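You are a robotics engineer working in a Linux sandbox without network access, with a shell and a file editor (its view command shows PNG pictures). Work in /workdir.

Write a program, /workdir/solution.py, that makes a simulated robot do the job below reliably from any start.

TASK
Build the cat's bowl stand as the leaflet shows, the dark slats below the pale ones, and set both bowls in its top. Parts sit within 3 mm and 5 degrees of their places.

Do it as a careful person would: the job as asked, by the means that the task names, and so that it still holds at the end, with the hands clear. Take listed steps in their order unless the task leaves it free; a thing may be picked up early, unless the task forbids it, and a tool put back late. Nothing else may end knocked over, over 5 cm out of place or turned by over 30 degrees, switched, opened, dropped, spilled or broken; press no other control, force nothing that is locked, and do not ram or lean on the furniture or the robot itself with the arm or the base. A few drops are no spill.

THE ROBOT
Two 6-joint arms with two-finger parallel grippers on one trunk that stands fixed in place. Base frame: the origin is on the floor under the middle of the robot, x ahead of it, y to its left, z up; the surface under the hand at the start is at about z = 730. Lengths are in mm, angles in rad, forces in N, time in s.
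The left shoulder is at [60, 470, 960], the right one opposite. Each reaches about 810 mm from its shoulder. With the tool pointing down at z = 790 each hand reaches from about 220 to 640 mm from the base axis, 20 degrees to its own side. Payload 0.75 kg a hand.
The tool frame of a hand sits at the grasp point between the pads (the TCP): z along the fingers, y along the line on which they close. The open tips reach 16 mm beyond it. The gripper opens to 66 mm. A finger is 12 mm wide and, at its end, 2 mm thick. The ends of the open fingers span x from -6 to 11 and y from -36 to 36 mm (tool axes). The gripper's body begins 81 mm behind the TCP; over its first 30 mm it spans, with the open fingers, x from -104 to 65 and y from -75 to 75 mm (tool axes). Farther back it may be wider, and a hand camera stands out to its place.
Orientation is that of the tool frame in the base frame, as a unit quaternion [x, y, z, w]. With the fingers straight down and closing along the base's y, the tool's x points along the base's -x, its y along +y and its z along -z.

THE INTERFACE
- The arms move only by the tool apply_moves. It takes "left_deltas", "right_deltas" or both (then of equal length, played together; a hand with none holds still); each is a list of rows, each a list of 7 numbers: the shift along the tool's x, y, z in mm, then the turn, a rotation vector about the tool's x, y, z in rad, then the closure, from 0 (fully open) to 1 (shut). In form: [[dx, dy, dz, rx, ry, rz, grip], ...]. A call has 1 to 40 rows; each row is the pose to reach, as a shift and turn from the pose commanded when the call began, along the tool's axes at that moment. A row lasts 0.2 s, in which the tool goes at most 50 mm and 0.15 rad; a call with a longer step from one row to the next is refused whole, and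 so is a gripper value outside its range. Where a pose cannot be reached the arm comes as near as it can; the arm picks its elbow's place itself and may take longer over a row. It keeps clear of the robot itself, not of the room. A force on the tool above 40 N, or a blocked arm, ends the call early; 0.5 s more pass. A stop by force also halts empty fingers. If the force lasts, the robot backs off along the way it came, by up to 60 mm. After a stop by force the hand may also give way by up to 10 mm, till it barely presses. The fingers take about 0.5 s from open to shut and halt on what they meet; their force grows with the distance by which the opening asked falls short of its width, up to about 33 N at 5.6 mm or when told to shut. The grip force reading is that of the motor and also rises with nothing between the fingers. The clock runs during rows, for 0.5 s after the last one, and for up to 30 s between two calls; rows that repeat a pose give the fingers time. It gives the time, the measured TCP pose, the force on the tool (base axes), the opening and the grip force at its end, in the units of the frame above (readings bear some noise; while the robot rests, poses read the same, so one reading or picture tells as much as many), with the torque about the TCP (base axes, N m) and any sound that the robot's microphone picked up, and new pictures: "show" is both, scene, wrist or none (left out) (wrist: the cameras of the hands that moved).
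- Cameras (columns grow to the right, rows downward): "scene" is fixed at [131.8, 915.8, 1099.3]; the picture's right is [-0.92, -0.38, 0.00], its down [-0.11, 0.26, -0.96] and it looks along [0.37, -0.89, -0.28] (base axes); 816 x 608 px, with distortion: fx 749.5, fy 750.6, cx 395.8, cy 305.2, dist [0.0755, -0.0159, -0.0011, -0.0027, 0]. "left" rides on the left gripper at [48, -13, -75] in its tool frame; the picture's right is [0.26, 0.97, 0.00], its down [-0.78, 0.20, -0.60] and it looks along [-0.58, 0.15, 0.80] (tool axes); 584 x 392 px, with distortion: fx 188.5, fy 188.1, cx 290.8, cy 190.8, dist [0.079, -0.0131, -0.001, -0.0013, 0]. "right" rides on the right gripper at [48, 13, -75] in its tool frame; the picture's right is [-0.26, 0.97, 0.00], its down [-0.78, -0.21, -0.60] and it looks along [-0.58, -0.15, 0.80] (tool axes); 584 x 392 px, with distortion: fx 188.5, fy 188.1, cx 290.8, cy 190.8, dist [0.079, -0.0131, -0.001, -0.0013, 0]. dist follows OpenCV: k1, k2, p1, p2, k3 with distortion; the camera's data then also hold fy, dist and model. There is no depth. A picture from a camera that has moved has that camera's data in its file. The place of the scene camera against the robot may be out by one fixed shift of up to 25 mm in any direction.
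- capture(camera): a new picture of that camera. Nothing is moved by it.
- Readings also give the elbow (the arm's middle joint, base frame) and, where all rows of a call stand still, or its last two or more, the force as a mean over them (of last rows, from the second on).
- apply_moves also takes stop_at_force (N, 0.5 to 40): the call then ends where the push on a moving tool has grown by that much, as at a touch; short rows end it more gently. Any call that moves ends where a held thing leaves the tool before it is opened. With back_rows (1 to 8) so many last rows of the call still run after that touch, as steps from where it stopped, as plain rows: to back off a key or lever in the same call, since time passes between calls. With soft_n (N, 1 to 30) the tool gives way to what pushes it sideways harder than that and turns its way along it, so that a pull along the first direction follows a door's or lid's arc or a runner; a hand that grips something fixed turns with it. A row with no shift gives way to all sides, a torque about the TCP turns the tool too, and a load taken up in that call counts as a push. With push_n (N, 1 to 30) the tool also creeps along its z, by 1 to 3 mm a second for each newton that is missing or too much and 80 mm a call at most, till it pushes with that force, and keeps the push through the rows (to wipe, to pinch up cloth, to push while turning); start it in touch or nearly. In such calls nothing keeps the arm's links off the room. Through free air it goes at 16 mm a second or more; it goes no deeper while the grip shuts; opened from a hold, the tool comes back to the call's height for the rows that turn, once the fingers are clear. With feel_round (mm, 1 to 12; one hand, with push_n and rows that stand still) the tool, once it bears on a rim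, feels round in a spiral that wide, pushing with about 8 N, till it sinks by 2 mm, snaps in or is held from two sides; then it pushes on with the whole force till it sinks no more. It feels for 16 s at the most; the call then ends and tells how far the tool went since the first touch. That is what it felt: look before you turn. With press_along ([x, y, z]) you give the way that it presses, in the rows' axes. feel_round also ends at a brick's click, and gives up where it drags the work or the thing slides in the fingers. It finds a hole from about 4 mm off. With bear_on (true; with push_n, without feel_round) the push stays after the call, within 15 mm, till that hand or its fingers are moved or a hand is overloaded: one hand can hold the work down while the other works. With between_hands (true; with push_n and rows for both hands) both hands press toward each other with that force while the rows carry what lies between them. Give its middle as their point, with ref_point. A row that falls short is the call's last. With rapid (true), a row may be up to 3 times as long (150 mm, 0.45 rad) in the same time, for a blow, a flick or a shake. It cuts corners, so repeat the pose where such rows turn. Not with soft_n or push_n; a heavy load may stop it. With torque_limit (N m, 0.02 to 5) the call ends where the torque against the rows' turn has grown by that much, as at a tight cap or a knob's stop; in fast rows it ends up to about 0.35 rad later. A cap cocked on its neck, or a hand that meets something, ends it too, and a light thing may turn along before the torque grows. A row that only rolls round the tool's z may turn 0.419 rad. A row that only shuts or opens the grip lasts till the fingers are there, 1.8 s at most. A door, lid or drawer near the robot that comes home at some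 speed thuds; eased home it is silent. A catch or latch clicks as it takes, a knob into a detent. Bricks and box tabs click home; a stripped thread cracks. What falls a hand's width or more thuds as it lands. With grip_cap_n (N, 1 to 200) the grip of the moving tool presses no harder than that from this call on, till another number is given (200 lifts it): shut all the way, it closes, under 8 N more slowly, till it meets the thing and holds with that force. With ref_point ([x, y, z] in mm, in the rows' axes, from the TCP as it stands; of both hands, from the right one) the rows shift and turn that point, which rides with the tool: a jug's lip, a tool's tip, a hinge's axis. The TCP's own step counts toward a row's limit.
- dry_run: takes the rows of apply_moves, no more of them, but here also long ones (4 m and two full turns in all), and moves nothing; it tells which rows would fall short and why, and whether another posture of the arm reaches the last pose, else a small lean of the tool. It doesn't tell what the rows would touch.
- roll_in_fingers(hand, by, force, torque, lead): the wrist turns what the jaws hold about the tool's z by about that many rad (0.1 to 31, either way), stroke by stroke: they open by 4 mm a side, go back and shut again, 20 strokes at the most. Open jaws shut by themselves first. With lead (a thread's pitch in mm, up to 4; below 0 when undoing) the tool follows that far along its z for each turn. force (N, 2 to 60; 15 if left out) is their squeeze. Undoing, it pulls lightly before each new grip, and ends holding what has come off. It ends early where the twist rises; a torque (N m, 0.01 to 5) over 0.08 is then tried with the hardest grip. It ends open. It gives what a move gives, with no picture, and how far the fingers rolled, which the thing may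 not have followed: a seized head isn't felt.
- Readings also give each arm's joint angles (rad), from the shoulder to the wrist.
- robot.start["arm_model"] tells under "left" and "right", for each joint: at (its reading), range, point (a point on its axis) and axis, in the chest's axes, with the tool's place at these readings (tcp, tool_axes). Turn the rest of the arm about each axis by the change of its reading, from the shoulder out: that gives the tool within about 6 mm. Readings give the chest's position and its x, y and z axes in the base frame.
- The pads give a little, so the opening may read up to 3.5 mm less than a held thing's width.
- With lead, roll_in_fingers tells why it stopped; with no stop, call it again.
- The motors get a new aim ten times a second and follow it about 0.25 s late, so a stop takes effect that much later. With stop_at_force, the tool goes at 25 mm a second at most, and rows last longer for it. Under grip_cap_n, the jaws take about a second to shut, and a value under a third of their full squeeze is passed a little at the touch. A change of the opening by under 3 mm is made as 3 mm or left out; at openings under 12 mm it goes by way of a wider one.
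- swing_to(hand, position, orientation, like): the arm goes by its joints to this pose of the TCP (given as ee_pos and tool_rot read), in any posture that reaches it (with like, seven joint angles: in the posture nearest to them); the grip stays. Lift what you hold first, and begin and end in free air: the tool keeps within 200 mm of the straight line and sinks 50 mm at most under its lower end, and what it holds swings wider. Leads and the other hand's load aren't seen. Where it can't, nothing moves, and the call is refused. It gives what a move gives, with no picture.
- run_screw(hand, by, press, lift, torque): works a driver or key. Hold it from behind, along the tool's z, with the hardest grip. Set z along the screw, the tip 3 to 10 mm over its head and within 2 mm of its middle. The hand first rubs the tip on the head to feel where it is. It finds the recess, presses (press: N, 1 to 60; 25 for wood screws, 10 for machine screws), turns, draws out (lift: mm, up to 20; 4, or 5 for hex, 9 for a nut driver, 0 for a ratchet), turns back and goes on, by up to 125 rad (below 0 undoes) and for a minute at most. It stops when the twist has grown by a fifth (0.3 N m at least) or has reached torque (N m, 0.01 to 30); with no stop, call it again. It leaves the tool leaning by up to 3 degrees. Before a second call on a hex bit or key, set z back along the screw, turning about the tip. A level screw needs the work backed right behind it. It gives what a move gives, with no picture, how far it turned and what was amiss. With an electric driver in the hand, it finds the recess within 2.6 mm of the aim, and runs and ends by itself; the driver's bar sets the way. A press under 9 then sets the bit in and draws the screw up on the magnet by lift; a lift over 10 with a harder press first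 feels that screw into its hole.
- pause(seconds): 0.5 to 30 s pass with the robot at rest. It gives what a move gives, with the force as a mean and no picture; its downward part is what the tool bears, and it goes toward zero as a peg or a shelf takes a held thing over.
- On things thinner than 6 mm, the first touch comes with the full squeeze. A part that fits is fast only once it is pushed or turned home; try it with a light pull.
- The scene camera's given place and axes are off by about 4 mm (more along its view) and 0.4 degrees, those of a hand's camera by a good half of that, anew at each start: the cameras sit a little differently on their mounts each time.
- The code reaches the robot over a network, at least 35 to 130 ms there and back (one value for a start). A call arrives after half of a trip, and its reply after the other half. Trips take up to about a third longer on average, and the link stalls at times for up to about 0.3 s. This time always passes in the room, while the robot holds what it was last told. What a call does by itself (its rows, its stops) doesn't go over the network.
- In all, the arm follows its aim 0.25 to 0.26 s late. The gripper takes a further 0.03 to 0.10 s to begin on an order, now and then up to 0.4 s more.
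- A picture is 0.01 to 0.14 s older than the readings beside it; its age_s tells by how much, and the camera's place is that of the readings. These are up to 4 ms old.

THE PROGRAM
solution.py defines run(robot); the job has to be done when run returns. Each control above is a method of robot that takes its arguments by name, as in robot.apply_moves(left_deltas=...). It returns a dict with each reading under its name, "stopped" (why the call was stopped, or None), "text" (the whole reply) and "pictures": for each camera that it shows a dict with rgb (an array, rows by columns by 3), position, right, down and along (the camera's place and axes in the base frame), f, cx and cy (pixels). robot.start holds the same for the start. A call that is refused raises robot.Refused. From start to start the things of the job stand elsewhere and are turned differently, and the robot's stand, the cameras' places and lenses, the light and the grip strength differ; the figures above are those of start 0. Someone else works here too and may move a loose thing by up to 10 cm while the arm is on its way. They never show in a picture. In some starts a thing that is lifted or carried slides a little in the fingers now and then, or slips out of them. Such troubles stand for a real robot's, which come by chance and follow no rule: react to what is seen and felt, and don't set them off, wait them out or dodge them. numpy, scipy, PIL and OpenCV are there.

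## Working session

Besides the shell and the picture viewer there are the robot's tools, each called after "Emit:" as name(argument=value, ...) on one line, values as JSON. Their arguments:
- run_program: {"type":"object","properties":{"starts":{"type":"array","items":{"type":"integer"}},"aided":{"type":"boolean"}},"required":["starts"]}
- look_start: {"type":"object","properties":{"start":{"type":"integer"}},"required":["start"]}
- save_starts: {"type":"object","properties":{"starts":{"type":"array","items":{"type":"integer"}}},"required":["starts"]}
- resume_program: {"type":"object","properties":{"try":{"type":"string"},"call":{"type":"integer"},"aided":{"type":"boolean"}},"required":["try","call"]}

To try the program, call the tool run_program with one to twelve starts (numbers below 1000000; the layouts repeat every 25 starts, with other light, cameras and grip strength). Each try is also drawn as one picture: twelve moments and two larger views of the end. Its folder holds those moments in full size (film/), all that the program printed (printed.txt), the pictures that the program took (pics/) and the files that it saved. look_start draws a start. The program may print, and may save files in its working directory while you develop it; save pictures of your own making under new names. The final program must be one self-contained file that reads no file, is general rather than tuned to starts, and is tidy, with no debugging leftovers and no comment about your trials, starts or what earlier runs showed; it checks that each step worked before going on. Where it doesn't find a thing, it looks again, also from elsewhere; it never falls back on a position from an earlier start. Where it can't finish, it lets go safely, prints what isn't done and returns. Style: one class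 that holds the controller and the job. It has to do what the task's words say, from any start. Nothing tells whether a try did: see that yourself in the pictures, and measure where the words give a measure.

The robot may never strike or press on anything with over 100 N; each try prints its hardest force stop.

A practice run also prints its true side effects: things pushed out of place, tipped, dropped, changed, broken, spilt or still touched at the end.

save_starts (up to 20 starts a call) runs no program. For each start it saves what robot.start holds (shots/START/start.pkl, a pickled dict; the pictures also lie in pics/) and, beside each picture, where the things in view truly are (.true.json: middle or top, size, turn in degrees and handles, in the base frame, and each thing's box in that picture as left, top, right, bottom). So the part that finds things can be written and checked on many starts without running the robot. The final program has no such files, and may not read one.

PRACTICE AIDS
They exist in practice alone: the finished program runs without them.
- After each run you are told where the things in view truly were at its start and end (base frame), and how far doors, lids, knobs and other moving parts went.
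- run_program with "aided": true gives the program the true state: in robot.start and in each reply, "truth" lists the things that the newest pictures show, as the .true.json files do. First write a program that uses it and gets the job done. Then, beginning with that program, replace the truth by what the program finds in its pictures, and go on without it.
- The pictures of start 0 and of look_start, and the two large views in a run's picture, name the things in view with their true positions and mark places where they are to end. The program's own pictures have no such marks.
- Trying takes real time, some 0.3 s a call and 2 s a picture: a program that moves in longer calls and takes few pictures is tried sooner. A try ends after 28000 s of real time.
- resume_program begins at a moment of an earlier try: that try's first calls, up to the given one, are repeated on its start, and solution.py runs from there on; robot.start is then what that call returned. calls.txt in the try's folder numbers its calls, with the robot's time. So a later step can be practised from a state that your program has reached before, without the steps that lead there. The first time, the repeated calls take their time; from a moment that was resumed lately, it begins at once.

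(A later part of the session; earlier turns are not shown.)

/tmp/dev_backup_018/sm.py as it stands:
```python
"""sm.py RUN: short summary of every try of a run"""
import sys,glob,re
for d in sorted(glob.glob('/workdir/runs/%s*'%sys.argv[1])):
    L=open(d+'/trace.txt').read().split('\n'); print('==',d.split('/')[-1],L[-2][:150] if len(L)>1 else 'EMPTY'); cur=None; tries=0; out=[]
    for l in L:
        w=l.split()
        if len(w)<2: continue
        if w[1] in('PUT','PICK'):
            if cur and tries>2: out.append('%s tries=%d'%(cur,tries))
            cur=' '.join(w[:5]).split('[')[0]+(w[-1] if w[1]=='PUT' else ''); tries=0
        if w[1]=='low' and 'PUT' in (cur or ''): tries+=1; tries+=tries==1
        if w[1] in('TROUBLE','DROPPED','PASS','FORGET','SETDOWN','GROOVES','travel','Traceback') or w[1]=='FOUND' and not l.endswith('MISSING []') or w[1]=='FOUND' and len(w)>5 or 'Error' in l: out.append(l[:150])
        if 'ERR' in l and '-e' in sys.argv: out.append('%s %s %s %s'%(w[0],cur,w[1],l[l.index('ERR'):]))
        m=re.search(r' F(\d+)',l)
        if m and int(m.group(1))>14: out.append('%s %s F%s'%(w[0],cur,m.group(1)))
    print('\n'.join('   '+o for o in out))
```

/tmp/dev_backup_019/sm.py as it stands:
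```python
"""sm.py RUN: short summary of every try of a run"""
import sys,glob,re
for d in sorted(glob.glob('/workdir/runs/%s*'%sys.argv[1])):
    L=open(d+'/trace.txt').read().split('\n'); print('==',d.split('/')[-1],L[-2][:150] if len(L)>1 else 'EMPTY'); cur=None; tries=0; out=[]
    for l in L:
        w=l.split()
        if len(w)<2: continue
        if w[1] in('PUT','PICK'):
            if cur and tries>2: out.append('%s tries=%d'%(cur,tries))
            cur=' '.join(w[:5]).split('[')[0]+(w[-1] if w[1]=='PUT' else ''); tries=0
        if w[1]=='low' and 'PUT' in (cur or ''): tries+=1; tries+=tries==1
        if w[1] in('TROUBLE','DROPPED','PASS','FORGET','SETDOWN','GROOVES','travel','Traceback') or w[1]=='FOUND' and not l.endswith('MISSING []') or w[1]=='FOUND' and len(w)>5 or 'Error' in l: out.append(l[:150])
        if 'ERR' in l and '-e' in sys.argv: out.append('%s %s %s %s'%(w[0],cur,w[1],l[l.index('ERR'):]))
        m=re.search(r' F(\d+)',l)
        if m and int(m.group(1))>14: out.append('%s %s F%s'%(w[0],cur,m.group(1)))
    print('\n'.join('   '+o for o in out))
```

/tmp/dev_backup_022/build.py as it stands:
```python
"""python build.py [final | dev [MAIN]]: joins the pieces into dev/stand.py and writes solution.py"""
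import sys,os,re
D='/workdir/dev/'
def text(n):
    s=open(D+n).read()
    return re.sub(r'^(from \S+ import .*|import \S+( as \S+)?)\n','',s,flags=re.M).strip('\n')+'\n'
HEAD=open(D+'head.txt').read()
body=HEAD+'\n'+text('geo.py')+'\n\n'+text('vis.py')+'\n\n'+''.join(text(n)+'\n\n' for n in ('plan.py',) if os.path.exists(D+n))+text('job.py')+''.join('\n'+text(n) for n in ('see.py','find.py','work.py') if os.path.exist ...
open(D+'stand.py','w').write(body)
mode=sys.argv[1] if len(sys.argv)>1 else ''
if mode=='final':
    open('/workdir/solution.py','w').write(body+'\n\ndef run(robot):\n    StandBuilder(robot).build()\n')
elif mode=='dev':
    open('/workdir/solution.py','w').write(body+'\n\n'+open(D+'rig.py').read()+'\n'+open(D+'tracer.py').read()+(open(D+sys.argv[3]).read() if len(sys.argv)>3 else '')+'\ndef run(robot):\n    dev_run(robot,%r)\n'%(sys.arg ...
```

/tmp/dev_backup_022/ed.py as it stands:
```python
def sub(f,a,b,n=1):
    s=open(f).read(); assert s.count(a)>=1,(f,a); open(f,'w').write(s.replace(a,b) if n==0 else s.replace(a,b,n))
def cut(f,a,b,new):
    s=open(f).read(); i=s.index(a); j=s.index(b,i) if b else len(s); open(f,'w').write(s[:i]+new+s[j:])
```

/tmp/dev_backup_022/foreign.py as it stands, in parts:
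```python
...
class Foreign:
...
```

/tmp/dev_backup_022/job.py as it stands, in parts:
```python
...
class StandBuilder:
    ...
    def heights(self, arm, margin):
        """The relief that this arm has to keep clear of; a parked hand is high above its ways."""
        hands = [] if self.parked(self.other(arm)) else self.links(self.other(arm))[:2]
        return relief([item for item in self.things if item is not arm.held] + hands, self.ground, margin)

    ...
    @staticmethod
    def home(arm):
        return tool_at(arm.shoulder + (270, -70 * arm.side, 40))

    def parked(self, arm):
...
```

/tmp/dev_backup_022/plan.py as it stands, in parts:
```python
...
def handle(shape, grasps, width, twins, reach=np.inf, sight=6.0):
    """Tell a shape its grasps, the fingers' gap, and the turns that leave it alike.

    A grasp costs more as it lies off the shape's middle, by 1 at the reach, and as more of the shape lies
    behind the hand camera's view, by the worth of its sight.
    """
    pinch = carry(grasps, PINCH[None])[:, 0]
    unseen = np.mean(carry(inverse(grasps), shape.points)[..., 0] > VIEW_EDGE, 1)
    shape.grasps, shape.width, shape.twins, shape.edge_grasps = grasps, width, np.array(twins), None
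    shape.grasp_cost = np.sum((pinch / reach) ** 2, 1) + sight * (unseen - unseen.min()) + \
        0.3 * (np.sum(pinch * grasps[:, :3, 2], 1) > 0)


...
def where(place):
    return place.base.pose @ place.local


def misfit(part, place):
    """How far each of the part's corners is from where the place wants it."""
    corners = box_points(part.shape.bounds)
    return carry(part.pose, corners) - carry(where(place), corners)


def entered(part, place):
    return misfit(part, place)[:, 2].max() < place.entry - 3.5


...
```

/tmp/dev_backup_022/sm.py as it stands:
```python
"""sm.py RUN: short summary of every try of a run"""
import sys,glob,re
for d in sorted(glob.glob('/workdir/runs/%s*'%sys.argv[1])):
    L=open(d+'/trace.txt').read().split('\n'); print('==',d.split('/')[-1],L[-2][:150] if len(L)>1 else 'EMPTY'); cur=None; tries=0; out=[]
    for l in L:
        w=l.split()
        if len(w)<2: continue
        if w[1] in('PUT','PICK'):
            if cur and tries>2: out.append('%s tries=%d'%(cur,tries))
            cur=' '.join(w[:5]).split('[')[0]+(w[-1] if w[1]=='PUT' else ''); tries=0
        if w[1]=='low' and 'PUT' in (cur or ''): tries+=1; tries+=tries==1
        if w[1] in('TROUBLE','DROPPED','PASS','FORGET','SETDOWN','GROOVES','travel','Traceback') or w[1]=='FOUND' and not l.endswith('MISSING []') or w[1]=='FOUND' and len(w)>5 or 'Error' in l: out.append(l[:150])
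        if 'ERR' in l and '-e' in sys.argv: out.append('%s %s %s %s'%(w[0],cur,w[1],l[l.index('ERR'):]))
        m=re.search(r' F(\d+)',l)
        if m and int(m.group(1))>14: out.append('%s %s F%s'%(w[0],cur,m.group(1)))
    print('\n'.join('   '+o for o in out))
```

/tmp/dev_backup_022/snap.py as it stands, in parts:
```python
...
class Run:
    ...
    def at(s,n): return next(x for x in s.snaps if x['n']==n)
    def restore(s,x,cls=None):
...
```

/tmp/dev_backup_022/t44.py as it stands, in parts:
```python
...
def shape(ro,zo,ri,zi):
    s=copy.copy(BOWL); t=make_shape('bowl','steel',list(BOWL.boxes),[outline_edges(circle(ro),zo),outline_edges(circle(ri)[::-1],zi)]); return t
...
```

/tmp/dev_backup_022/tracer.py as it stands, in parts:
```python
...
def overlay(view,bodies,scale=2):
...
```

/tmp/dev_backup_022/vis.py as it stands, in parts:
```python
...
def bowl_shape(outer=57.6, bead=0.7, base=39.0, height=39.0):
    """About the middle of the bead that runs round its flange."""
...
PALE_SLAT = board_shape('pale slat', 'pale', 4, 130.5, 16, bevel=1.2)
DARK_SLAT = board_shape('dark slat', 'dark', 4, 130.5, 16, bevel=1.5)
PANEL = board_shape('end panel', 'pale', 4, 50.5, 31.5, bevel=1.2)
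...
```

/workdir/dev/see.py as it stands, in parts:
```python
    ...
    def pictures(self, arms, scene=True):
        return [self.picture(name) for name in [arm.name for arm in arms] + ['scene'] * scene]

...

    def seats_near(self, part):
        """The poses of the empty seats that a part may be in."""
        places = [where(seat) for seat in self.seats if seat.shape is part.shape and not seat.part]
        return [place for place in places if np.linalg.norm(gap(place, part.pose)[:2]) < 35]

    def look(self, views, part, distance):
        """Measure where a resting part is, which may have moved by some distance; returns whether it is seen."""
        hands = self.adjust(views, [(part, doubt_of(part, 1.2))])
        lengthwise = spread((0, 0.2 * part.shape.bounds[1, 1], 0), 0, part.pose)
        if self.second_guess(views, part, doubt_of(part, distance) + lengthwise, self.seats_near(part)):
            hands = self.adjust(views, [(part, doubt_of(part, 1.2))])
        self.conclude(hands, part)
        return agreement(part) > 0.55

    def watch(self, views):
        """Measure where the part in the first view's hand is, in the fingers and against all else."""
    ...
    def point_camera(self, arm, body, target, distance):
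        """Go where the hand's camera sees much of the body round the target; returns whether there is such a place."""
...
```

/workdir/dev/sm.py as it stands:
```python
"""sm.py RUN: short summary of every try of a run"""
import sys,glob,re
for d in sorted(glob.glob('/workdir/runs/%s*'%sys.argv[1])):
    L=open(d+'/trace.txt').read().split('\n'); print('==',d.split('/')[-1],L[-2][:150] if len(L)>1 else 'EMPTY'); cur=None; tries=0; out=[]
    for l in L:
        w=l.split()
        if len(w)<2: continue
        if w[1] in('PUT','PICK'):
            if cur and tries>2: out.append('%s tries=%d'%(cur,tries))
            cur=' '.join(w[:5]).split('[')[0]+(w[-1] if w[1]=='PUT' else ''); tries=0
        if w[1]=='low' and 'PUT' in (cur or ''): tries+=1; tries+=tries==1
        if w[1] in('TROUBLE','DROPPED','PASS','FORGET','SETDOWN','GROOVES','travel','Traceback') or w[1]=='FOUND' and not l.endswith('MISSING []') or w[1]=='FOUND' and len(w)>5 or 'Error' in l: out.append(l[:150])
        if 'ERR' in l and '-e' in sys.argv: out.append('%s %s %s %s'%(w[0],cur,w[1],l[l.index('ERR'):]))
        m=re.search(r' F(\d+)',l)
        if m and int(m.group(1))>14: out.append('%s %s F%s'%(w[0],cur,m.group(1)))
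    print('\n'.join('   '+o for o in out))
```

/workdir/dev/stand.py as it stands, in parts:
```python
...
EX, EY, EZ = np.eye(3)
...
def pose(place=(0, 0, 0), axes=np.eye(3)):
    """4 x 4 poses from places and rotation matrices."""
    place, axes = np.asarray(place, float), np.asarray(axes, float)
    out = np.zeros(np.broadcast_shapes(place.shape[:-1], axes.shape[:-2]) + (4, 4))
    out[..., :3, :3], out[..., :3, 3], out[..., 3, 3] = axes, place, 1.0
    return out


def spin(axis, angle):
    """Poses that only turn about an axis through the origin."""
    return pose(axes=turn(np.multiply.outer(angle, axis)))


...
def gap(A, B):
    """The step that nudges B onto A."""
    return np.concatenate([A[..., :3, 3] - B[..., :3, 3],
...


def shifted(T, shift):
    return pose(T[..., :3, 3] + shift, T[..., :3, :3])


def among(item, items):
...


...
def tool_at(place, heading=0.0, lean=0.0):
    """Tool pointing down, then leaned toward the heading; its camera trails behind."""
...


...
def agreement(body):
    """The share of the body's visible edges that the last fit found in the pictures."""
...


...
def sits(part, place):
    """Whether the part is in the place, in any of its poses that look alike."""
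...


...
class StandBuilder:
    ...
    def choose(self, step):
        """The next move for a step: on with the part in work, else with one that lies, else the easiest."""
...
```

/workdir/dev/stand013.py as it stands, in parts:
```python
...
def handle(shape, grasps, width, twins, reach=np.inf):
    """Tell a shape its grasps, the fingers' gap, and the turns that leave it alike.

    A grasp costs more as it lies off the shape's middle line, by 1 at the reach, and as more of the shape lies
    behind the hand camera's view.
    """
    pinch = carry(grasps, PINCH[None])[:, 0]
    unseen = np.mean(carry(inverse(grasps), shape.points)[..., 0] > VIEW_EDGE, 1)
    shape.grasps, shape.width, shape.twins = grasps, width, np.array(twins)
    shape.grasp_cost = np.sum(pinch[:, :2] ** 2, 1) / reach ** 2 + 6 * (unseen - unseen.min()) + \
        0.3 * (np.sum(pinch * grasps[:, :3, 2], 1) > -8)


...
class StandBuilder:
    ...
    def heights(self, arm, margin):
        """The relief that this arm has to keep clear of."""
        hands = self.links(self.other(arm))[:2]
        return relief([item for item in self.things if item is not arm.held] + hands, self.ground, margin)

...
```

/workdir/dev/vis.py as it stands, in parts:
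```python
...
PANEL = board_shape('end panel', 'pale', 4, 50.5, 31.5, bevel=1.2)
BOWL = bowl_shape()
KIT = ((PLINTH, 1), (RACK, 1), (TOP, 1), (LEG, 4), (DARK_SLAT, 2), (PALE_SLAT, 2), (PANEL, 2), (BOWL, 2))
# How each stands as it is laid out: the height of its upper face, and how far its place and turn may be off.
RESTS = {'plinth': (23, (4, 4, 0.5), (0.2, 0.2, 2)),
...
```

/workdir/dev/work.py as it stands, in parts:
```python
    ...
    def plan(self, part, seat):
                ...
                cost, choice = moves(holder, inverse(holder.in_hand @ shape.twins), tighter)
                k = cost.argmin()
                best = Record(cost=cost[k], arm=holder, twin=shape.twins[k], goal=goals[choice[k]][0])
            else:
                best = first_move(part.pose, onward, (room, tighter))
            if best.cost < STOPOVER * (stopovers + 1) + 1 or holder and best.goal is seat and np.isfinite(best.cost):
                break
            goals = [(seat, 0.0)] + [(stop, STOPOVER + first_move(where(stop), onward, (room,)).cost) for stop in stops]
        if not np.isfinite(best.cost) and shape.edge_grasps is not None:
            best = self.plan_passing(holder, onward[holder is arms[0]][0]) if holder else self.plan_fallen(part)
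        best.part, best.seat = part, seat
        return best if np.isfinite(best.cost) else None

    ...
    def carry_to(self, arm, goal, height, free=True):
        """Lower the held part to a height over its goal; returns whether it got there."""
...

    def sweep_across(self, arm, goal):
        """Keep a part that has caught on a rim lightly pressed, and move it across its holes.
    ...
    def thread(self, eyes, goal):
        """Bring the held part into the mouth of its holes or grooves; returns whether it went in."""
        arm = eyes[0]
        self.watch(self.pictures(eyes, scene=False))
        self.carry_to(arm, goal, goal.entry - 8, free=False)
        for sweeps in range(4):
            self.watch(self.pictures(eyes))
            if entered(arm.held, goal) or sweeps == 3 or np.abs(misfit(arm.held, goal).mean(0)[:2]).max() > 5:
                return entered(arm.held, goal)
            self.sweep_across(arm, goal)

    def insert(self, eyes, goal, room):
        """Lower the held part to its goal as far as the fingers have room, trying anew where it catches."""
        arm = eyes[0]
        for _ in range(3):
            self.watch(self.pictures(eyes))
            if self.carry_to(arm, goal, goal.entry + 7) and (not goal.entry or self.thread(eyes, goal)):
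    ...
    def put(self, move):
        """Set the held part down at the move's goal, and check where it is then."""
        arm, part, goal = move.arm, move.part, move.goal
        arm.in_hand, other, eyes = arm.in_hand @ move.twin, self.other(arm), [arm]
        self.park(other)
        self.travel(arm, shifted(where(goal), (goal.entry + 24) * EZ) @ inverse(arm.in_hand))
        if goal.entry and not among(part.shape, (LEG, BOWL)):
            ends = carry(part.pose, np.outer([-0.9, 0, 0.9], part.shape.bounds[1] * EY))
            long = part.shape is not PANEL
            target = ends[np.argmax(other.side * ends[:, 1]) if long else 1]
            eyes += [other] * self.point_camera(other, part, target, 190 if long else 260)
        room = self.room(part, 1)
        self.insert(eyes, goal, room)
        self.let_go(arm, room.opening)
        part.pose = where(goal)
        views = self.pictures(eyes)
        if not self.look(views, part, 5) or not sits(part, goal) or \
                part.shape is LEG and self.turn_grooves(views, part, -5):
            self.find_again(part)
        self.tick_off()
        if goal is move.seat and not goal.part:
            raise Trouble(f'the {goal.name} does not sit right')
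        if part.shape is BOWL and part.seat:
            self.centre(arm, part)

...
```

```bash
cd /workdir/dev && export OMP_NUM_THREADS=1 OPENBLAS_NUM_THREADS=1 && cat > /tmp/e9.py <<'EOF'
import sys; sys.path.insert(0,'/workdir/dev')
from ed import *
sub('job.py','''    def home(arm):
        return tool_at(arm.shoulder + (270, -70 * arm.side, 40))''','''    def home(arm):
        """Where a hand waits: above the other's ways and above the scene camera's view of the stand."""
        return tool_at(arm.shoulder + (255, -90 * arm.side, 160))''')
sub('job.py','''"""The relief that this arm has to keep clear of; a parked hand is high above its ways."""''','''"""The relief that this arm has to keep clear of."""''')
sub('work.py','''            eyes += [other] * self.point_camera(other, part, target, 190 if long else 260)
''','''            distances = (190 if long else 260, 340, 420)
            eyes += [other] * any(self.point_camera(other, part, target, distance) for distance in distances)
''')
sub('work.py','''            if entered(arm.held, goal) or sweeps == 3 or np.abs(misfit(arm.held, goal).mean(0)[:2]).max() > 5:
                return entered(arm.held, goal)
            self.sweep_across(arm, goal)
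''','''            if entered(arm.held, goal) or sweeps == 3 or np.abs(misfit(arm.held, goal).mean(0)[:2]).max() > 5:
                break
            self.sweep_across(arm, goal)
        if arm.held.shape is PANEL and entered(arm.held, goal):
            # With one end caught on a leg it would tip in the fingers, which shows plainly farther down.
            self.carry_to(arm, goal, goal.entry - 18, free=False)
            self.watch(self.pictures(eyes))
        return entered(arm.held, goal)
''')
cut('see.py','    def seats_near(self','    def look(self','''    def seats_near(self, part):
        """The poses that a part may have in the empty seats near it; a slab may hang there with one end on a leg."""
        poses = []
        for seat in self.seats:
            if seat.shape is part.shape and not seat.part and np.linalg.norm(gap(where(seat), part.pose)[:2]) < 35:
                poses.append(where(seat))
                if among(part.shape, SLABS):
                    tips = spin(EX, np.array([-1, 1]) * np.arctan(seat.entry / (2 * part.shape.bounds[1, 1])))
                    poses += list(shifted(where(seat) @ tips, 0.6 * seat.entry * EZ))
        return poses

''')
sub('see.py','''        return slab.shape.edge_grasps is not None and \\
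''','''        return among(slab.shape, SLABS) and \\
''')
sub('work.py','if not np.isfinite(best.cost) and shape.edge_grasps is not None:','if not np.isfinite(best.cost) and among(shape, SLABS):')
sub('plan.py','''    shape.grasps, shape.width, shape.twins, shape.edge_grasps = grasps, width, np.array(twins), None
''','''    shape.grasps, shape.width, shape.twins = grasps, width, np.array(twins)
''')
sub('vis.py','''BOWL = bowl_shape()
''','''BOWL = bowl_shape()
SLABS = (DARK_SLAT, PALE_SLAT, PANEL)
''')
EOF
python /tmp/e9.py && grep -n "edge_grasps" *.py | grep -v "^stand" | cut -c1-130; sed -n '/def seats_near/,/def watch/p' see.py; python build.py dev build
```

```text
plan.py:46:DARK_SLAT.edge_grasps = PALE_SLAT.edge_grasps = edge_pinches(range(-115, 116, 23))
plan.py:47:PANEL.edge_grasps = edge_pinches((-32, 32))
work.py:93:        grasps = (shape.twins[:, None] @ shape.edge_grasps).reshape(-1, 4, 4)
    def seats_near(self, part):
        """The poses that a part may have in the empty seats near it; a slab may hang there with one end on a leg."""
        poses = []
        for seat in self.seats:
            if seat.shape is part.shape and not seat.part and np.linalg.norm(gap(where(seat), part.pose)[:2]) < 35:
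                poses.append(where(seat))
                if among(part.shape, SLABS):
                    tips = spin(EX, np.array([-1, 1]) * np.arctan(seat.entry / (2 * part.shape.bounds[1, 1])))
                    poses += list(shifted(where(seat) @ tips, 0.6 * seat.entry * EZ))
        return poses

    def look(self, views, part, distance):
        """Measure where a resting part is, which may have moved by some distance; returns whether it is seen."""
        hands = self.adjust(views, [(part, doubt_of(part, 1.2))])
        lengthwise = spread((0, 0.2 * part.shape.bounds[1, 1], 0), 0, part.pose)
        if self.second_guess(views, part, doubt_of(part, distance) + lengthwise, self.seats_near(part)):
            hands = self.adjust(views, [(part, doubt_of(part, 1.2))])
        self.conclude(hands, part)
        return agreement(part) > 0.55

    def watch(self, views):
```

Emit:
run_program(starts=[127,129,131,132,133,134,135,136], aided=true)

```text
start 127: the program ran to its end; ended at 934 s after 554 calls; force stops 0; side effects: none; picture: runs/025_start127/film.png
truly, at the start (base frame, mm): grooved leg middle [366.0, 173.0, 789.0], turned 35.0 degrees; grooved leg middle [373.0, 234.0, 789.0], turned -13.0 degrees; grooved leg middle [376.0, -92.0, 789.0], turned 11.0 degrees; grooved leg middle [346.0, -148.0, 789.0], turned 37.0 degrees; dark side slat middle [515.0, -138.0, 758.0], turned 0.0 degrees; dark side slat middle [515.0, -206.0, 758.0], turned 0.0 degrees; pale side slat middle [515.0, -172.0, 758.0], turned 0.0 degrees; pale side slat middle [515.0, -240.0, 758.0], turned 0.0 degrees; end panel middle [435.0, 480.0, 774.0], turned 0.0 degrees; end panel middle [575.0, 480.0, 774.0], turned 0.0 degrees; stand top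 middle [520.0, 360.0, 768.0], turned 0.0 degrees; cat bowl middle [440.0, -323.0, 763.0], turned -90.0 degrees; cat bowl middle [590.0, -323.0, 763.0], turned -90.0 degrees; stand plinth middle [560.0, 62.0, 753.0], turned -90.0 degrees; bowl stand job board middle [595.0, 62.0, 745.0], turned -90.0 degrees; scrap tray middle [612.0, -450.0, 741.0], turned -90.0 degrees
truly, at the end (base frame, mm): grooved leg middle [499.0, 202.0, 797.0], turned -90.0 degrees; grooved leg middle [619.0, 202.0, 797.0], turned 180.0 degrees; grooved leg middle [499.0, -78.0, 797.0], turned 0.0 degrees; grooved leg middle [619.0, -78.0, 797.0], turned 90.0 degrees; dark side slat middle [498.0, 62.0, 781.0], turned 90.0 degrees; pale side slat middle [498.0, 62.0, 812.0], turned 90.0 degrees; end panel middle [558.0, 202.0, 797.0], turned 0.0 degrees; stand top middle [559.0, 62.0, 837.0], turned -90.0 degrees; cat bowl middle [559.0, 127.0, 828.0], turned -151.0 degrees; cat bowl middle [559.0, -2.0, 828.0], turned -120.0 degrees
The stand is built and both bowls are in it.

start 129: the program ran to its end; ended at 901 s after 562 calls; force stops 0; side effects: none; picture: runs/025_start129/film.png
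truly, at the start (base frame, mm): grooved leg middle [349.0, -84.0, 789.0], turned 53.0 degrees; grooved leg middle [471.0, 98.0, 776.0], turned -113.0 degrees; grooved leg middle [384.0, 215.0, 789.0], turned 167.0 degrees; grooved leg middle [353.0, -175.0, 789.0], turned -161.0 degrees; dark side slat middle [515.0, -138.0, 758.0], turned 0.0 degrees; dark side slat middle [515.0, -206.0, 758.0], turned 0.0 degrees; pale side slat middle [515.0, -172.0, 758.0], turned 0.0 degrees; pale side slat middle [515.0, -240.0, 758.0], turned 0.0 degrees; end panel middle [435.0, 480.0, 774.0], turned 0.0 degrees; end panel middle [575.0, 480.0, 774.0], turned 0.0 degrees; stand top middle [520.0, 360.0, 768.0], turned 0.0 degrees; cat bowl middle [418.0, -386.0, 763.0], turned 129.0 degrees; cat bowl middle [590.0, -323.0, 763.0], turned -90.0 degrees; stand plinth middle [560.0, 62.0, 753.0], turned -90.0 degrees; bowl stand job board middle [595.0, 62.0, 745.0], turned -90.0 degrees
truly, at the end (base frame, mm): grooved leg middle [501.0, -78.0, 797.0], turned 0.0 degrees; grooved leg middle [621.0, -78.0, 797.0], turned 90.0 degrees; grooved leg middle [619.0, 202.0, 797.0], turned -180.0 degrees; grooved leg middle [499.0, 202.0, 797.0], turned -90.0 degrees; dark side slat middle [500.0, 62.0, 781.0], turned 90.0 degrees; pale side slat middle [500.0, 62.0, 812.0], turned 90.0 degrees; end panel middle [561.0, -77.0, 797.0], turned -180.0 degrees; stand top middle [560.0, 62.0, 837.0], turned -90.0 degrees; cat bowl middle [559.0, 128.0, 828.0], turned 70.0 degrees; cat bowl middle [560.0, -3.0, 828.0], turned -105.0 degrees
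The stand is built and both bowls are in it.

start 131: the program ran to its end; ended at 920 s after 552 calls; force stops 0; side effects: none; picture: runs/025_start131/film.png
truly, at the start (base frame, mm): grooved leg middle [350.0, 176.0, 789.0], turned -160.0 degrees; grooved leg middle [449.0, 133.0, 789.0], turned 17.0 degrees; grooved leg middle [348.0, 100.0, 789.0], turned -180.0 degrees; grooved leg middle [441.0, -93.0, 789.0], turned 135.0 degrees; dark side slat middle [515.0, -138.0, 758.0], turned 0.0 degrees; dark side slat middle [515.0, -206.0, 758.0], turned 0.0 degrees; pale side slat middle [515.0, -172.0, 758.0], turned 0.0 degrees; pale side slat middle [515.0, -240.0, 758.0], turned 0.0 degrees; end panel middle [435.0, 480.0, 774.0], turned 0.0 degrees; end panel middle [575.0, 480.0, 774.0], turned 0.0 degrees; stand top middle [520.0, 360.0, 768.0], turned 0.0 degrees; cat bowl middle [440.0, -323.0, 763.0], turned -90.0 degrees; cat bowl middle [590.0, -323.0, 763.0], turned -90.0 degrees; stand plinth middle [560.0, 62.0, 753.0], turned -90.0 degrees; bowl stand job board middle [595.0, 62.0, 745.0], turned -90.0 degrees; bowl stand leaflet middle [766.0, 62.0, 875.0], turned -90.0 degrees
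truly, at the end (base frame, mm): grooved leg middle [501.0, 202.0, 797.0], turned -90.0 degrees; grooved leg middle [621.0, 201.0, 797.0], turned 180.0 degrees; grooved leg middle [619.0, -79.0, 797.0], turned 90.0 degrees; grooved leg middle [499.0, -78.0, 797.0], turned 0.0 degrees; dark side slat middle [500.0, 62.0, 781.0], turned 90.0 degrees; pale side slat middle [500.0, 62.0, 812.0], turned 90.0 degrees; end panel middle [560.0, 202.0, 797.0], turned 0.0 degrees; stand top middle [560.0, 61.0, 837.0], turned 90.0 degrees; cat bowl middle [561.0, 127.0, 828.0], turned 132.0 degrees; cat bowl middle [562.0, -4.0, 828.0], turned -106.0 degrees
The stand is built and both bowls are in it.

start 132: the program ran to its end; ended at 1048 s after 674 calls; force stops 0; side effects: none; picture: runs/025_start132/film.png
truly, at the start (base frame, mm): grooved leg middle [369.0, 122.0, 789.0], turned -60.0 degrees; grooved leg middle [355.0, 71.0, 789.0], turned -40.0 degrees; grooved leg middle [468.0, 94.0, 774.0], turned 180.0 degrees; grooved leg middle [355.0, -32.0, 789.0], turned -43.0 degrees; dark side slat middle [515.0, -138.0, 758.0], turned 0.0 degrees; dark side slat middle [515.0, -206.0, 758.0], turned 0.0 degrees; pale side slat middle [515.0, -172.0, 758.0], turned 0.0 degrees; pale side slat middle [515.0, -240.0, 758.0], turned 0.0 degrees; end panel middle [435.0, 480.0, 774.0], turned 0.0 degrees; end panel middle [575.0, 480.0, 774.0], turned 0.0 degrees; stand top middle [520.0, 360.0, 768.0], turned 0.0 degrees; cat bowl middle [404.0, -366.0, 763.0], turned 21.0 degrees; cat bowl middle [590.0, -323.0, 763.0], turned -90.0 degrees; stand plinth middle [560.0, 62.0, 753.0], turned -90.0 degrees
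truly, at the end (base frame, mm): grooved leg middle [501.0, 202.0, 797.0], turned -90.0 degrees; grooved leg middle [621.0, 202.0, 797.0], turned 180.0 degrees; grooved leg middle [620.0, -78.0, 797.0], turned 90.0 degrees; grooved leg middle [500.0, -78.0, 797.0], turned 0.0 degrees; dark side slat middle [500.0, 63.0, 781.0], turned 90.0 degrees; pale side slat middle [500.0, 63.0, 812.0], turned 90.0 degrees; end panel middle [560.0, -77.0, 797.0], turned 180.0 degrees; stand top middle [560.0, 62.0, 837.0], turned -90.0 degrees; cat bowl middle [560.0, 128.0, 828.0], turned 146.0 degrees; cat bowl middle [559.0, -3.0, 828.0], turned -121.0 degrees
The stand is built and both bowls are in it.

start 133: the program ran to its end; ended at 941 s after 560 calls; force stops 0; side effects: none; picture: runs/025_start133/film.png
truly, at the start (base frame, mm): grooved leg middle [378.0, 210.0, 789.0], turned 111.0 degrees; grooved leg middle [353.0, 22.0, 789.0], turned -21.0 degrees; grooved leg middle [453.0, 128.0, 789.0], turned -91.0 degrees; grooved leg middle [345.0, -68.0, 789.0], turned 83.0 degrees; dark side slat middle [515.0, -138.0, 758.0], turned 0.0 degrees; dark side slat middle [515.0, -206.0, 758.0], turned 0.0 degrees; pale side slat middle [515.0, -172.0, 758.0], turned 0.0 degrees; pale side slat middle [515.0, -240.0, 758.0], turned 0.0 degrees; end panel middle [435.0, 480.0, 774.0], turned 0.0 degrees; end panel middle [575.0, 480.0, 774.0], turned 0.0 degrees; stand top middle [520.0, 360.0, 768.0], turned 0.0 degrees; cat bowl middle [440.0, -323.0, 763.0], turned -90.0 degrees; cat bowl middle [590.0, -323.0, 763.0], turned -90.0 degrees; stand plinth middle [560.0, 62.0, 753.0], turned -90.0 degrees; bowl stand job board middle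 [595.0, 62.0, 745.0], turned -90.0 degrees
truly, at the end (base frame, mm): grooved leg middle [501.0, 202.0, 797.0], turned -90.0 degrees; grooved leg middle [500.0, -78.0, 797.0], turned 0.0 degrees; grooved leg middle [621.0, 201.0, 797.0], turned 180.0 degrees; grooved leg middle [620.0, -79.0, 797.0], turned 90.0 degrees; dark side slat middle [500.0, 61.0, 781.0], turned 90.0 degrees; pale side slat middle [500.0, 61.0, 812.0], turned 90.0 degrees; end panel middle [561.0, 202.0, 797.0], turned 0.0 degrees; stand top middle [560.0, 62.0, 837.0], turned 90.0 degrees; cat bowl middle [561.0, 127.0, 828.0], turned 136.0 degrees; cat bowl middle [559.0, -4.0, 828.0], turned -122.0 degrees
The stand is built and both bowls are in it.

start 134: the program ran to its end; ended at 769 s after 472 calls; force stops 0; side effects: none; picture: runs/025_start134/film.png
truly, at the start (base frame, mm): grooved leg middle [421.0, 200.0, 776.0], turned 180.0 degrees; grooved leg middle [308.0, 109.0, 789.0], turned -85.0 degrees; grooved leg middle [309.0, 313.0, 789.0], turned -121.0 degrees; grooved leg middle [295.0, 162.0, 789.0], turned -21.0 degrees; dark side slat middle [465.0, -38.0, 758.0], turned 0.0 degrees; dark side slat middle [465.0, -106.0, 758.0], turned 0.0 degrees; pale side slat middle [465.0, -72.0, 758.0], turned 0.0 degrees; pale side slat middle [465.0, -140.0, 758.0], turned 0.0 degrees; end panel middle [385.0, 580.0, 774.0], turned 0.0 degrees; end panel middle [525.0, 580.0, 774.0], turned 0.0 degrees; stand top middle [470.0, 460.0, 768.0], turned 0.0 degrees; cat bowl middle [406.0, -259.0, 763.0], turned 174.0 degrees; cat bowl middle [540.0, -223.0, 763.0], turned -90.0 degrees; stand plinth middle [510.0, 162.0, 753.0], turned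 -90.0 degrees; bowl stand job board middle [545.0, 162.0, 745.0], turned -90.0 degrees; bowl stand leaflet middle [716.0, 162.0, 875.0], turned -90.0 degrees
truly, at the end (base frame, mm): grooved leg middle [570.0, 22.0, 797.0], turned 90.0 degrees; grooved leg middle [449.0, 302.0, 797.0], turned -90.0 degrees; grooved leg middle [450.0, 22.0, 797.0], turned 0.0 degrees; grooved leg middle [569.0, 302.0, 797.0], turned -180.0 degrees; dark side slat middle [450.0, 162.0, 781.0], turned 90.0 degrees; pale side slat middle [450.0, 162.0, 812.0], turned 90.0 degrees; end panel middle [510.0, 22.0, 797.0], turned -180.0 degrees; end panel middle [509.0, 302.0, 797.0], turned 0.0 degrees; stand top middle [509.0, 162.0, 837.0], turned 90.0 degrees; cat bowl middle [511.0, 228.0, 828.0], turned 54.0 degrees; cat bowl middle [510.0, 97.0, 828.0], turned -134.0 degrees
The stand is built and both bowls are in it.

start 135: the program ran to its end; ended at 971 s after 578 calls; force stops 0; side effects: none; picture: runs/025_start135/film.png
truly, at the start (base frame, mm): grooved leg middle [356.0, 247.0, 789.0], turned -112.0 degrees; grooved leg middle [447.0, 244.0, 789.0], turned 104.0 degrees; grooved leg middle [353.0, -97.0, 789.0], turned 128.0 degrees; grooved leg middle [483.0, 200.0, 779.0], turned 21.0 degrees; dark side slat middle [515.0, -138.0, 758.0], turned 0.0 degrees; dark side slat middle [515.0, -206.0, 758.0], turned 0.0 degrees; pale side slat middle [565.0, -174.0, 758.0], turned -177.0 degrees; pale side slat middle [515.0, -240.0, 758.0], turned 0.0 degrees; end panel middle [435.0, 480.0, 774.0], turned 0.0 degrees; end panel middle [575.0, 480.0, 774.0], turned 0.0 degrees; stand top middle [520.0, 360.0, 768.0], turned 0.0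 degrees; cat bowl middle [440.0, -323.0, 763.0], turned -90.0 degrees; cat bowl middle [590.0, -323.0, 763.0], turned -90.0 degrees; stand plinth middle [560.0, 62.0, 753.0], turned -90.0 degrees; bowl stand job board middle [595.0, 62.0, 745.0], turned -90.0 degrees; bowl stand leaflet middle [766.0, 62.0, 875.0], turned -90.0 degrees
truly, at the end (base frame, mm): grooved leg middle [500.0, 202.0, 797.0], turned -90.0 degrees; grooved leg middle [620.0, 202.0, 797.0], turned -180.0 degrees; grooved leg middle [500.0, -78.0, 797.0], turned 0.0 degrees; grooved leg middle [620.0, -78.0, 797.0], turned 90.0 degrees; dark side slat middle [500.0, 62.0, 781.0], turned 90.0 degrees; pale side slat middle [500.0, 62.0, 812.0], turned 90.0 degrees; end panel middle [561.0, -78.0, 797.0], turned -180.0 degrees; end panel middle [561.0, 202.0, 797.0], turned 0.0 degrees; stand top middle [560.0, 62.0, 837.0], turned -90.0 degrees; cat bowl middle [560.0, 129.0, 828.0], turned -162.0 degrees; cat bowl middle [560.0, -5.0, 828.0], turned -165.0 degrees
The stand is built and both bowls are in it.

start 136: the program ran to its end; ended at 1020 s after 607 calls; force stops 0; side effects: none; picture: runs/025_start136/film.png
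truly, at the start (base frame, mm): grooved leg middle [466.0, 170.0, 776.0], turned -180.0 degrees; grooved leg middle [349.0, 198.0, 789.0], turned -164.0 degrees; grooved leg middle [365.0, 66.0, 789.0], turned -173.0 degrees; grooved leg middle [399.0, 224.0, 789.0], turned 147.0 degrees; dark side slat middle [515.0, -138.0, 758.0], turned 0.0 degrees; dark side slat middle [515.0, -206.0, 758.0], turned 0.0 degrees; pale side slat middle [515.0, -172.0, 758.0], turned 0.0 degrees; pale side slat middle [515.0, -240.0, 758.0], turned 0.0 degrees; end panel middle [435.0, 480.0, 774.0], turned 0.0 degrees; end panel middle [575.0, 480.0, 774.0], turned 0.0 degrees; stand top middle [520.0, 360.0, 768.0], turned 0.0 degrees; cat bowl middle [423.0, -383.0, 763.0], turned 178.0 degrees; cat bowl middle [590.0, -323.0, 763.0], turned -90.0 degrees; stand plinth middle [560.0, 62.0, 753.0], turned -90.0 degrees; bowl stand job board middle [595.0, 62.0, 745.0], turned -90.0 degrees
truly, at the end (base frame, mm): grooved leg middle [619.0, -77.0, 797.0], turned -180.0 degrees; grooved leg middle [619.0, 203.0, 797.0], turned -180.0 degrees; grooved leg middle [499.0, 203.0, 797.0], turned -90.0 degrees; grooved leg middle [499.0, -77.0, 797.0], turned 0.0 degrees; dark side slat middle [499.0, 63.0, 781.0], turned 90.0 degrees; pale side slat middle [499.0, 63.0, 812.0], turned 90.0 degrees; end panel middle [560.0, 203.0, 797.0], turned 0.0 degrees; end panel middle [560.0, -77.0, 797.0], turned 180.0 degrees; stand top middle [559.0, 63.0, 837.0], turned 90.0 degrees; cat bowl middle [560.0, 128.0, 828.0], turned 61.0 degrees; cat bowl middle [559.0, -1.0, 828.0], turned -105.0 degrees
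The stand is built and both bowls are in it.
```

```bash
cd /workdir/dev && export OMP_NUM_THREADS=1 OPENBLAS_NUM_THREADS=1; python sm.py 025 | grep -v "GROOVES\|^==" | cut -c1-120;  grep -A12 "PUT left end" ../runs/025_start129/trace.txt | cut -c1-150; grep -A22 "PUT far dark" ../runs/025_start127/trace.txt | grep -m2 "look\|PUT" | cut -c1-150
```

```text
   #195 PUT far dark slath-90/l40 tries=3

   #464 PUT right bowl h-15/l0 tries=3
   #209 PUT far dark slath-89/l50 tries=3
   #275 travel right [516. -19. 880.] MISS [-2.3 0.6 -8.0|-0.4 0.3 0.1]
   #563 TROUBLE the right hand was stopped: stopped in row 7 (right hand): the held thing left the tool; the commanded p
   #564 FORGET bowl [ 420. -359.  896.] 0.91
   #615 FOUND bowl[408, -407, 777]:0.92 MISSING []
   #472 PUT right bowl h-15/l0 tries=3
   #394 PUT right bowl h-44/l0 tries=3

   #324 PUT far pale slath-89/l45 tries=3
#417 PUT left end panel [575. 213. 796.] h0/l0
#422   watch lrs 0.75 n=[49 35 24] [0.0 0.0 0.0|-0.3 0.1 -0.0] goal [-1.0 -0.1 84.2|0.4 0.4 -0.0]
#423   low [0.5 0.7 -1.3|-0.1 -0.0 0.1] F1 h 69.7..69.7
#425   watch lr 0.71 n=[50 34] [0.0 0.0 0.3|0.0 -0.1 0.1] goal [0.5 0.9 69.3|-0.2 -0.1 -0.1]
#426   down [-0.3 -0.1 1.1|-0.1 -0.1 -0.3] F2 h 57.0..57.2
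#429   watch lrs 0.73 n=[49 32 20] [-0.1 0.1 -0.2|-0.0 -0.1 -0.2] goal [-0.1 0.0 57.5|-0.0 -0.2 -0.0]
#430   down [-0.4 0.3 0.0|-0.0 -0.2 -0.1] F2 h 45.9..46.2
#433   watch lrs 0.68 n=[48 30 18] [0.2 -0.1 0.2|-0.0 0.4 0.1] goal [-0.5 0.0 45.7|-0.0 0.2 -0.1]
#434   down [-0.1 0.0 0.6|-0.2 0.1 -0.1] F1 h 36.6..36.7
#435   down [-0.1 0.1 -0.1|-0.2 0.1 -0.0] F0 h 15.8..15.9
#436   down [0.2 -0.2 2.6|-0.2 -0.0 -0.1] F6 h 0.5..0.6
#443   look lrs 0.74 n=[69 23  6] [0.8 -0.1 0.1|-0.1 0.3 0.1] goal [0.9 -0.2 0.1|-0.1 0.3 0.1]
#443 PICK top [537. 372. 768.] left [-1.  0. -2.] h89/l29 cost 0.8 open 42 for top
#195 PUT far dark slat [602.  48. 781.] h-90/l40
#239   look lrs 0.75 n=[63 25 42] [-0.5 0.1 1.1|0.2 1.0 -0.2] goal [-0.6 0.1 1.1|0.2 1.0 -0.2]
```

```bash
cd /workdir/dev && export OMP_NUM_THREADS=1 OPENBLAS_NUM_THREADS=1 && cat > t64.py <<'EOF'
from foreign import *
r=Run('025_start129'); F=Foreign(r,'024_start129')
for k in range(2):
    b,views,part=r.restore(r.at(443)); b.tp=None; g=b.goal
    V=F.views(b,[477,478]); b.look(V,part,5)
    V=F.views(b,[480,482,485,486]); print(b.look(V,part,12), [round(float(agreement(t)),2) for t in b.things if t.seat])
m=b.choose(b.steps[3]); print(m.arm.name,m.cost,m.goal.name,tl(part.pose@m.twin@m.grasp))
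cv2.imwrite('/workdir/v/b.png',np.hstack([overlay(v,[part],1)[:300,100:500] for v in V[:3]]))
EOF
cat > t65.py <<'EOF'
from foreign import *
r=Run('025_start127'); F=Foreign(r,'024_start127'); rng=np.random.default_rng(1)
for k in range(4):
    b,views,part=r.restore(r.at(239)); b.tp=None
    if k:
        for a in b.arms.values(): a.errors=a.errors+rng.multivariate_normal(np.zeros(15),a.doubt)
    V=F.views(b,[241,242,243]); b.look(V,part,5)
    V=F.views(b,[246,248,252,253]); b.look(V,part,12); print(np.abs(misfit(part,b.goal)).max(0).round(1),sits(part,b.goal))
EOF
(python t64.py > /tmp/a1.txt 2>&1 & python t65.py > /tmp/a2.txt 2>&1; wait); cat /tmp/a1.txt /tmp/a2.txt | cut -c1-170; ls ../runs/024_start127/pics | grep png | awk -F'[_.]' '$1>=284 && $1<=340 {printf "%s%s ", $1, substr($2,1,1)}'
```

```text
#478   look ls 0.44 n=[57  6] [-0.1 0.3 -0.0|1.1 -0.2 1.8] goal [-0.0 0.5 -0.1|1.1 -0.2 1.6] ?leg[635 213] 0.36/87 ?leg[515 213] 0.36/111 ?pale slat[515  73] 0.22/50
#486   look llrs 0.08 n=[76 42 27  6] [0.6 0.9 0.2|-0.1 0.8 -1.4] goal [1.3 1.6 -0.0|1.0 0.6 0.1] ?leg[635 213] 0.37/196
False [0.86, 0.89, 0.37, 0.4, 0.76, 0.7, 0.84, 0.55, 0.89]
#478   look ls 0.44 n=[57  6] [-0.1 0.3 -0.0|1.1 -0.2 1.8] goal [-0.0 0.5 -0.1|1.1 -0.2 1.6] ?leg[635 213] 0.36/87 ?leg[515 213] 0.36/111 ?pale slat[515  73] 0.22/50
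#486   look llrs 0.08 n=[76 42 27  6] [0.6 0.9 0.2|-0.1 0.8 -1.4] goal [1.3 1.6 -0.0|1.0 0.6 0.1] ?leg[635 213] 0.37/196
False [0.86, 0.89, 0.37, 0.4, 0.76, 0.7, 0.84, 0.55, 0.89]
left 0.37251283928849876 left end panel h0/l0
#243   look lrs 0.74 n=[71 28 43] [-0.5 0.1 0.9|0.2 1.6 -0.2] goal [-1.1 0.1 0.9|0.2 1.6 -0.2]
#253   look llrs 0.76 n=[115 111 119  43] [-0.1 -0.0 -1.1|-0.1 2.9 0.4] goal [-1.4 0.1 -0.2|0.0 4.6 0.3]
[3.4 0.1 0.6] True
#243   look lrs 0.74 n=[71 28 43] [-0.6 0.1 0.9|0.2 1.7 -0.2] goal [-1.1 0.1 0.9|0.2 1.7 -0.2]
#253   look llrs 0.78 n=[117 112 119  43] [0.8 -0.2 -1.1|-0.2 -0.9 0.0] goal [-0.4 -0.1 -0.1|0.0 0.8 -0.1]
[1.  0.1 0.2] True
#243   look lrs 0.74 n=[71 28 43] [-0.5 0.2 0.9|0.2 1.7 -0.2] goal [-1.0 0.2 0.9|0.2 1.7 -0.1]
#253   look llrs 0.76 n=[116 111 119  43] [-0.0 -0.0 -1.1|-0.2 2.7 0.4] goal [-1.4 0.1 -0.2|0.0 4.4 0.3]
[3.2 0.1 0.5] True
#243   look lrs 0.74 n=[71 28 43] [-0.6 0.1 1.0|0.2 1.6 -0.2] goal [-1.1 0.1 1.0|0.2 1.6 -0.1]
#253   look llrs 0.76 n=[116 111 119  43] [-0.0 -0.0 -1.1|-0.2 2.8 0.4] goal [-1.5 0.0 -0.2|0.0 4.4 0.3]
[3.3 0.  0.5] True
284s 287l 289l 291l 293l 296l 298l 300l 302l 304l 306l 308l 312r 314r 316r 318r 320r 322r 324r 327r 329r 331r 335l 337l 339l 
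```

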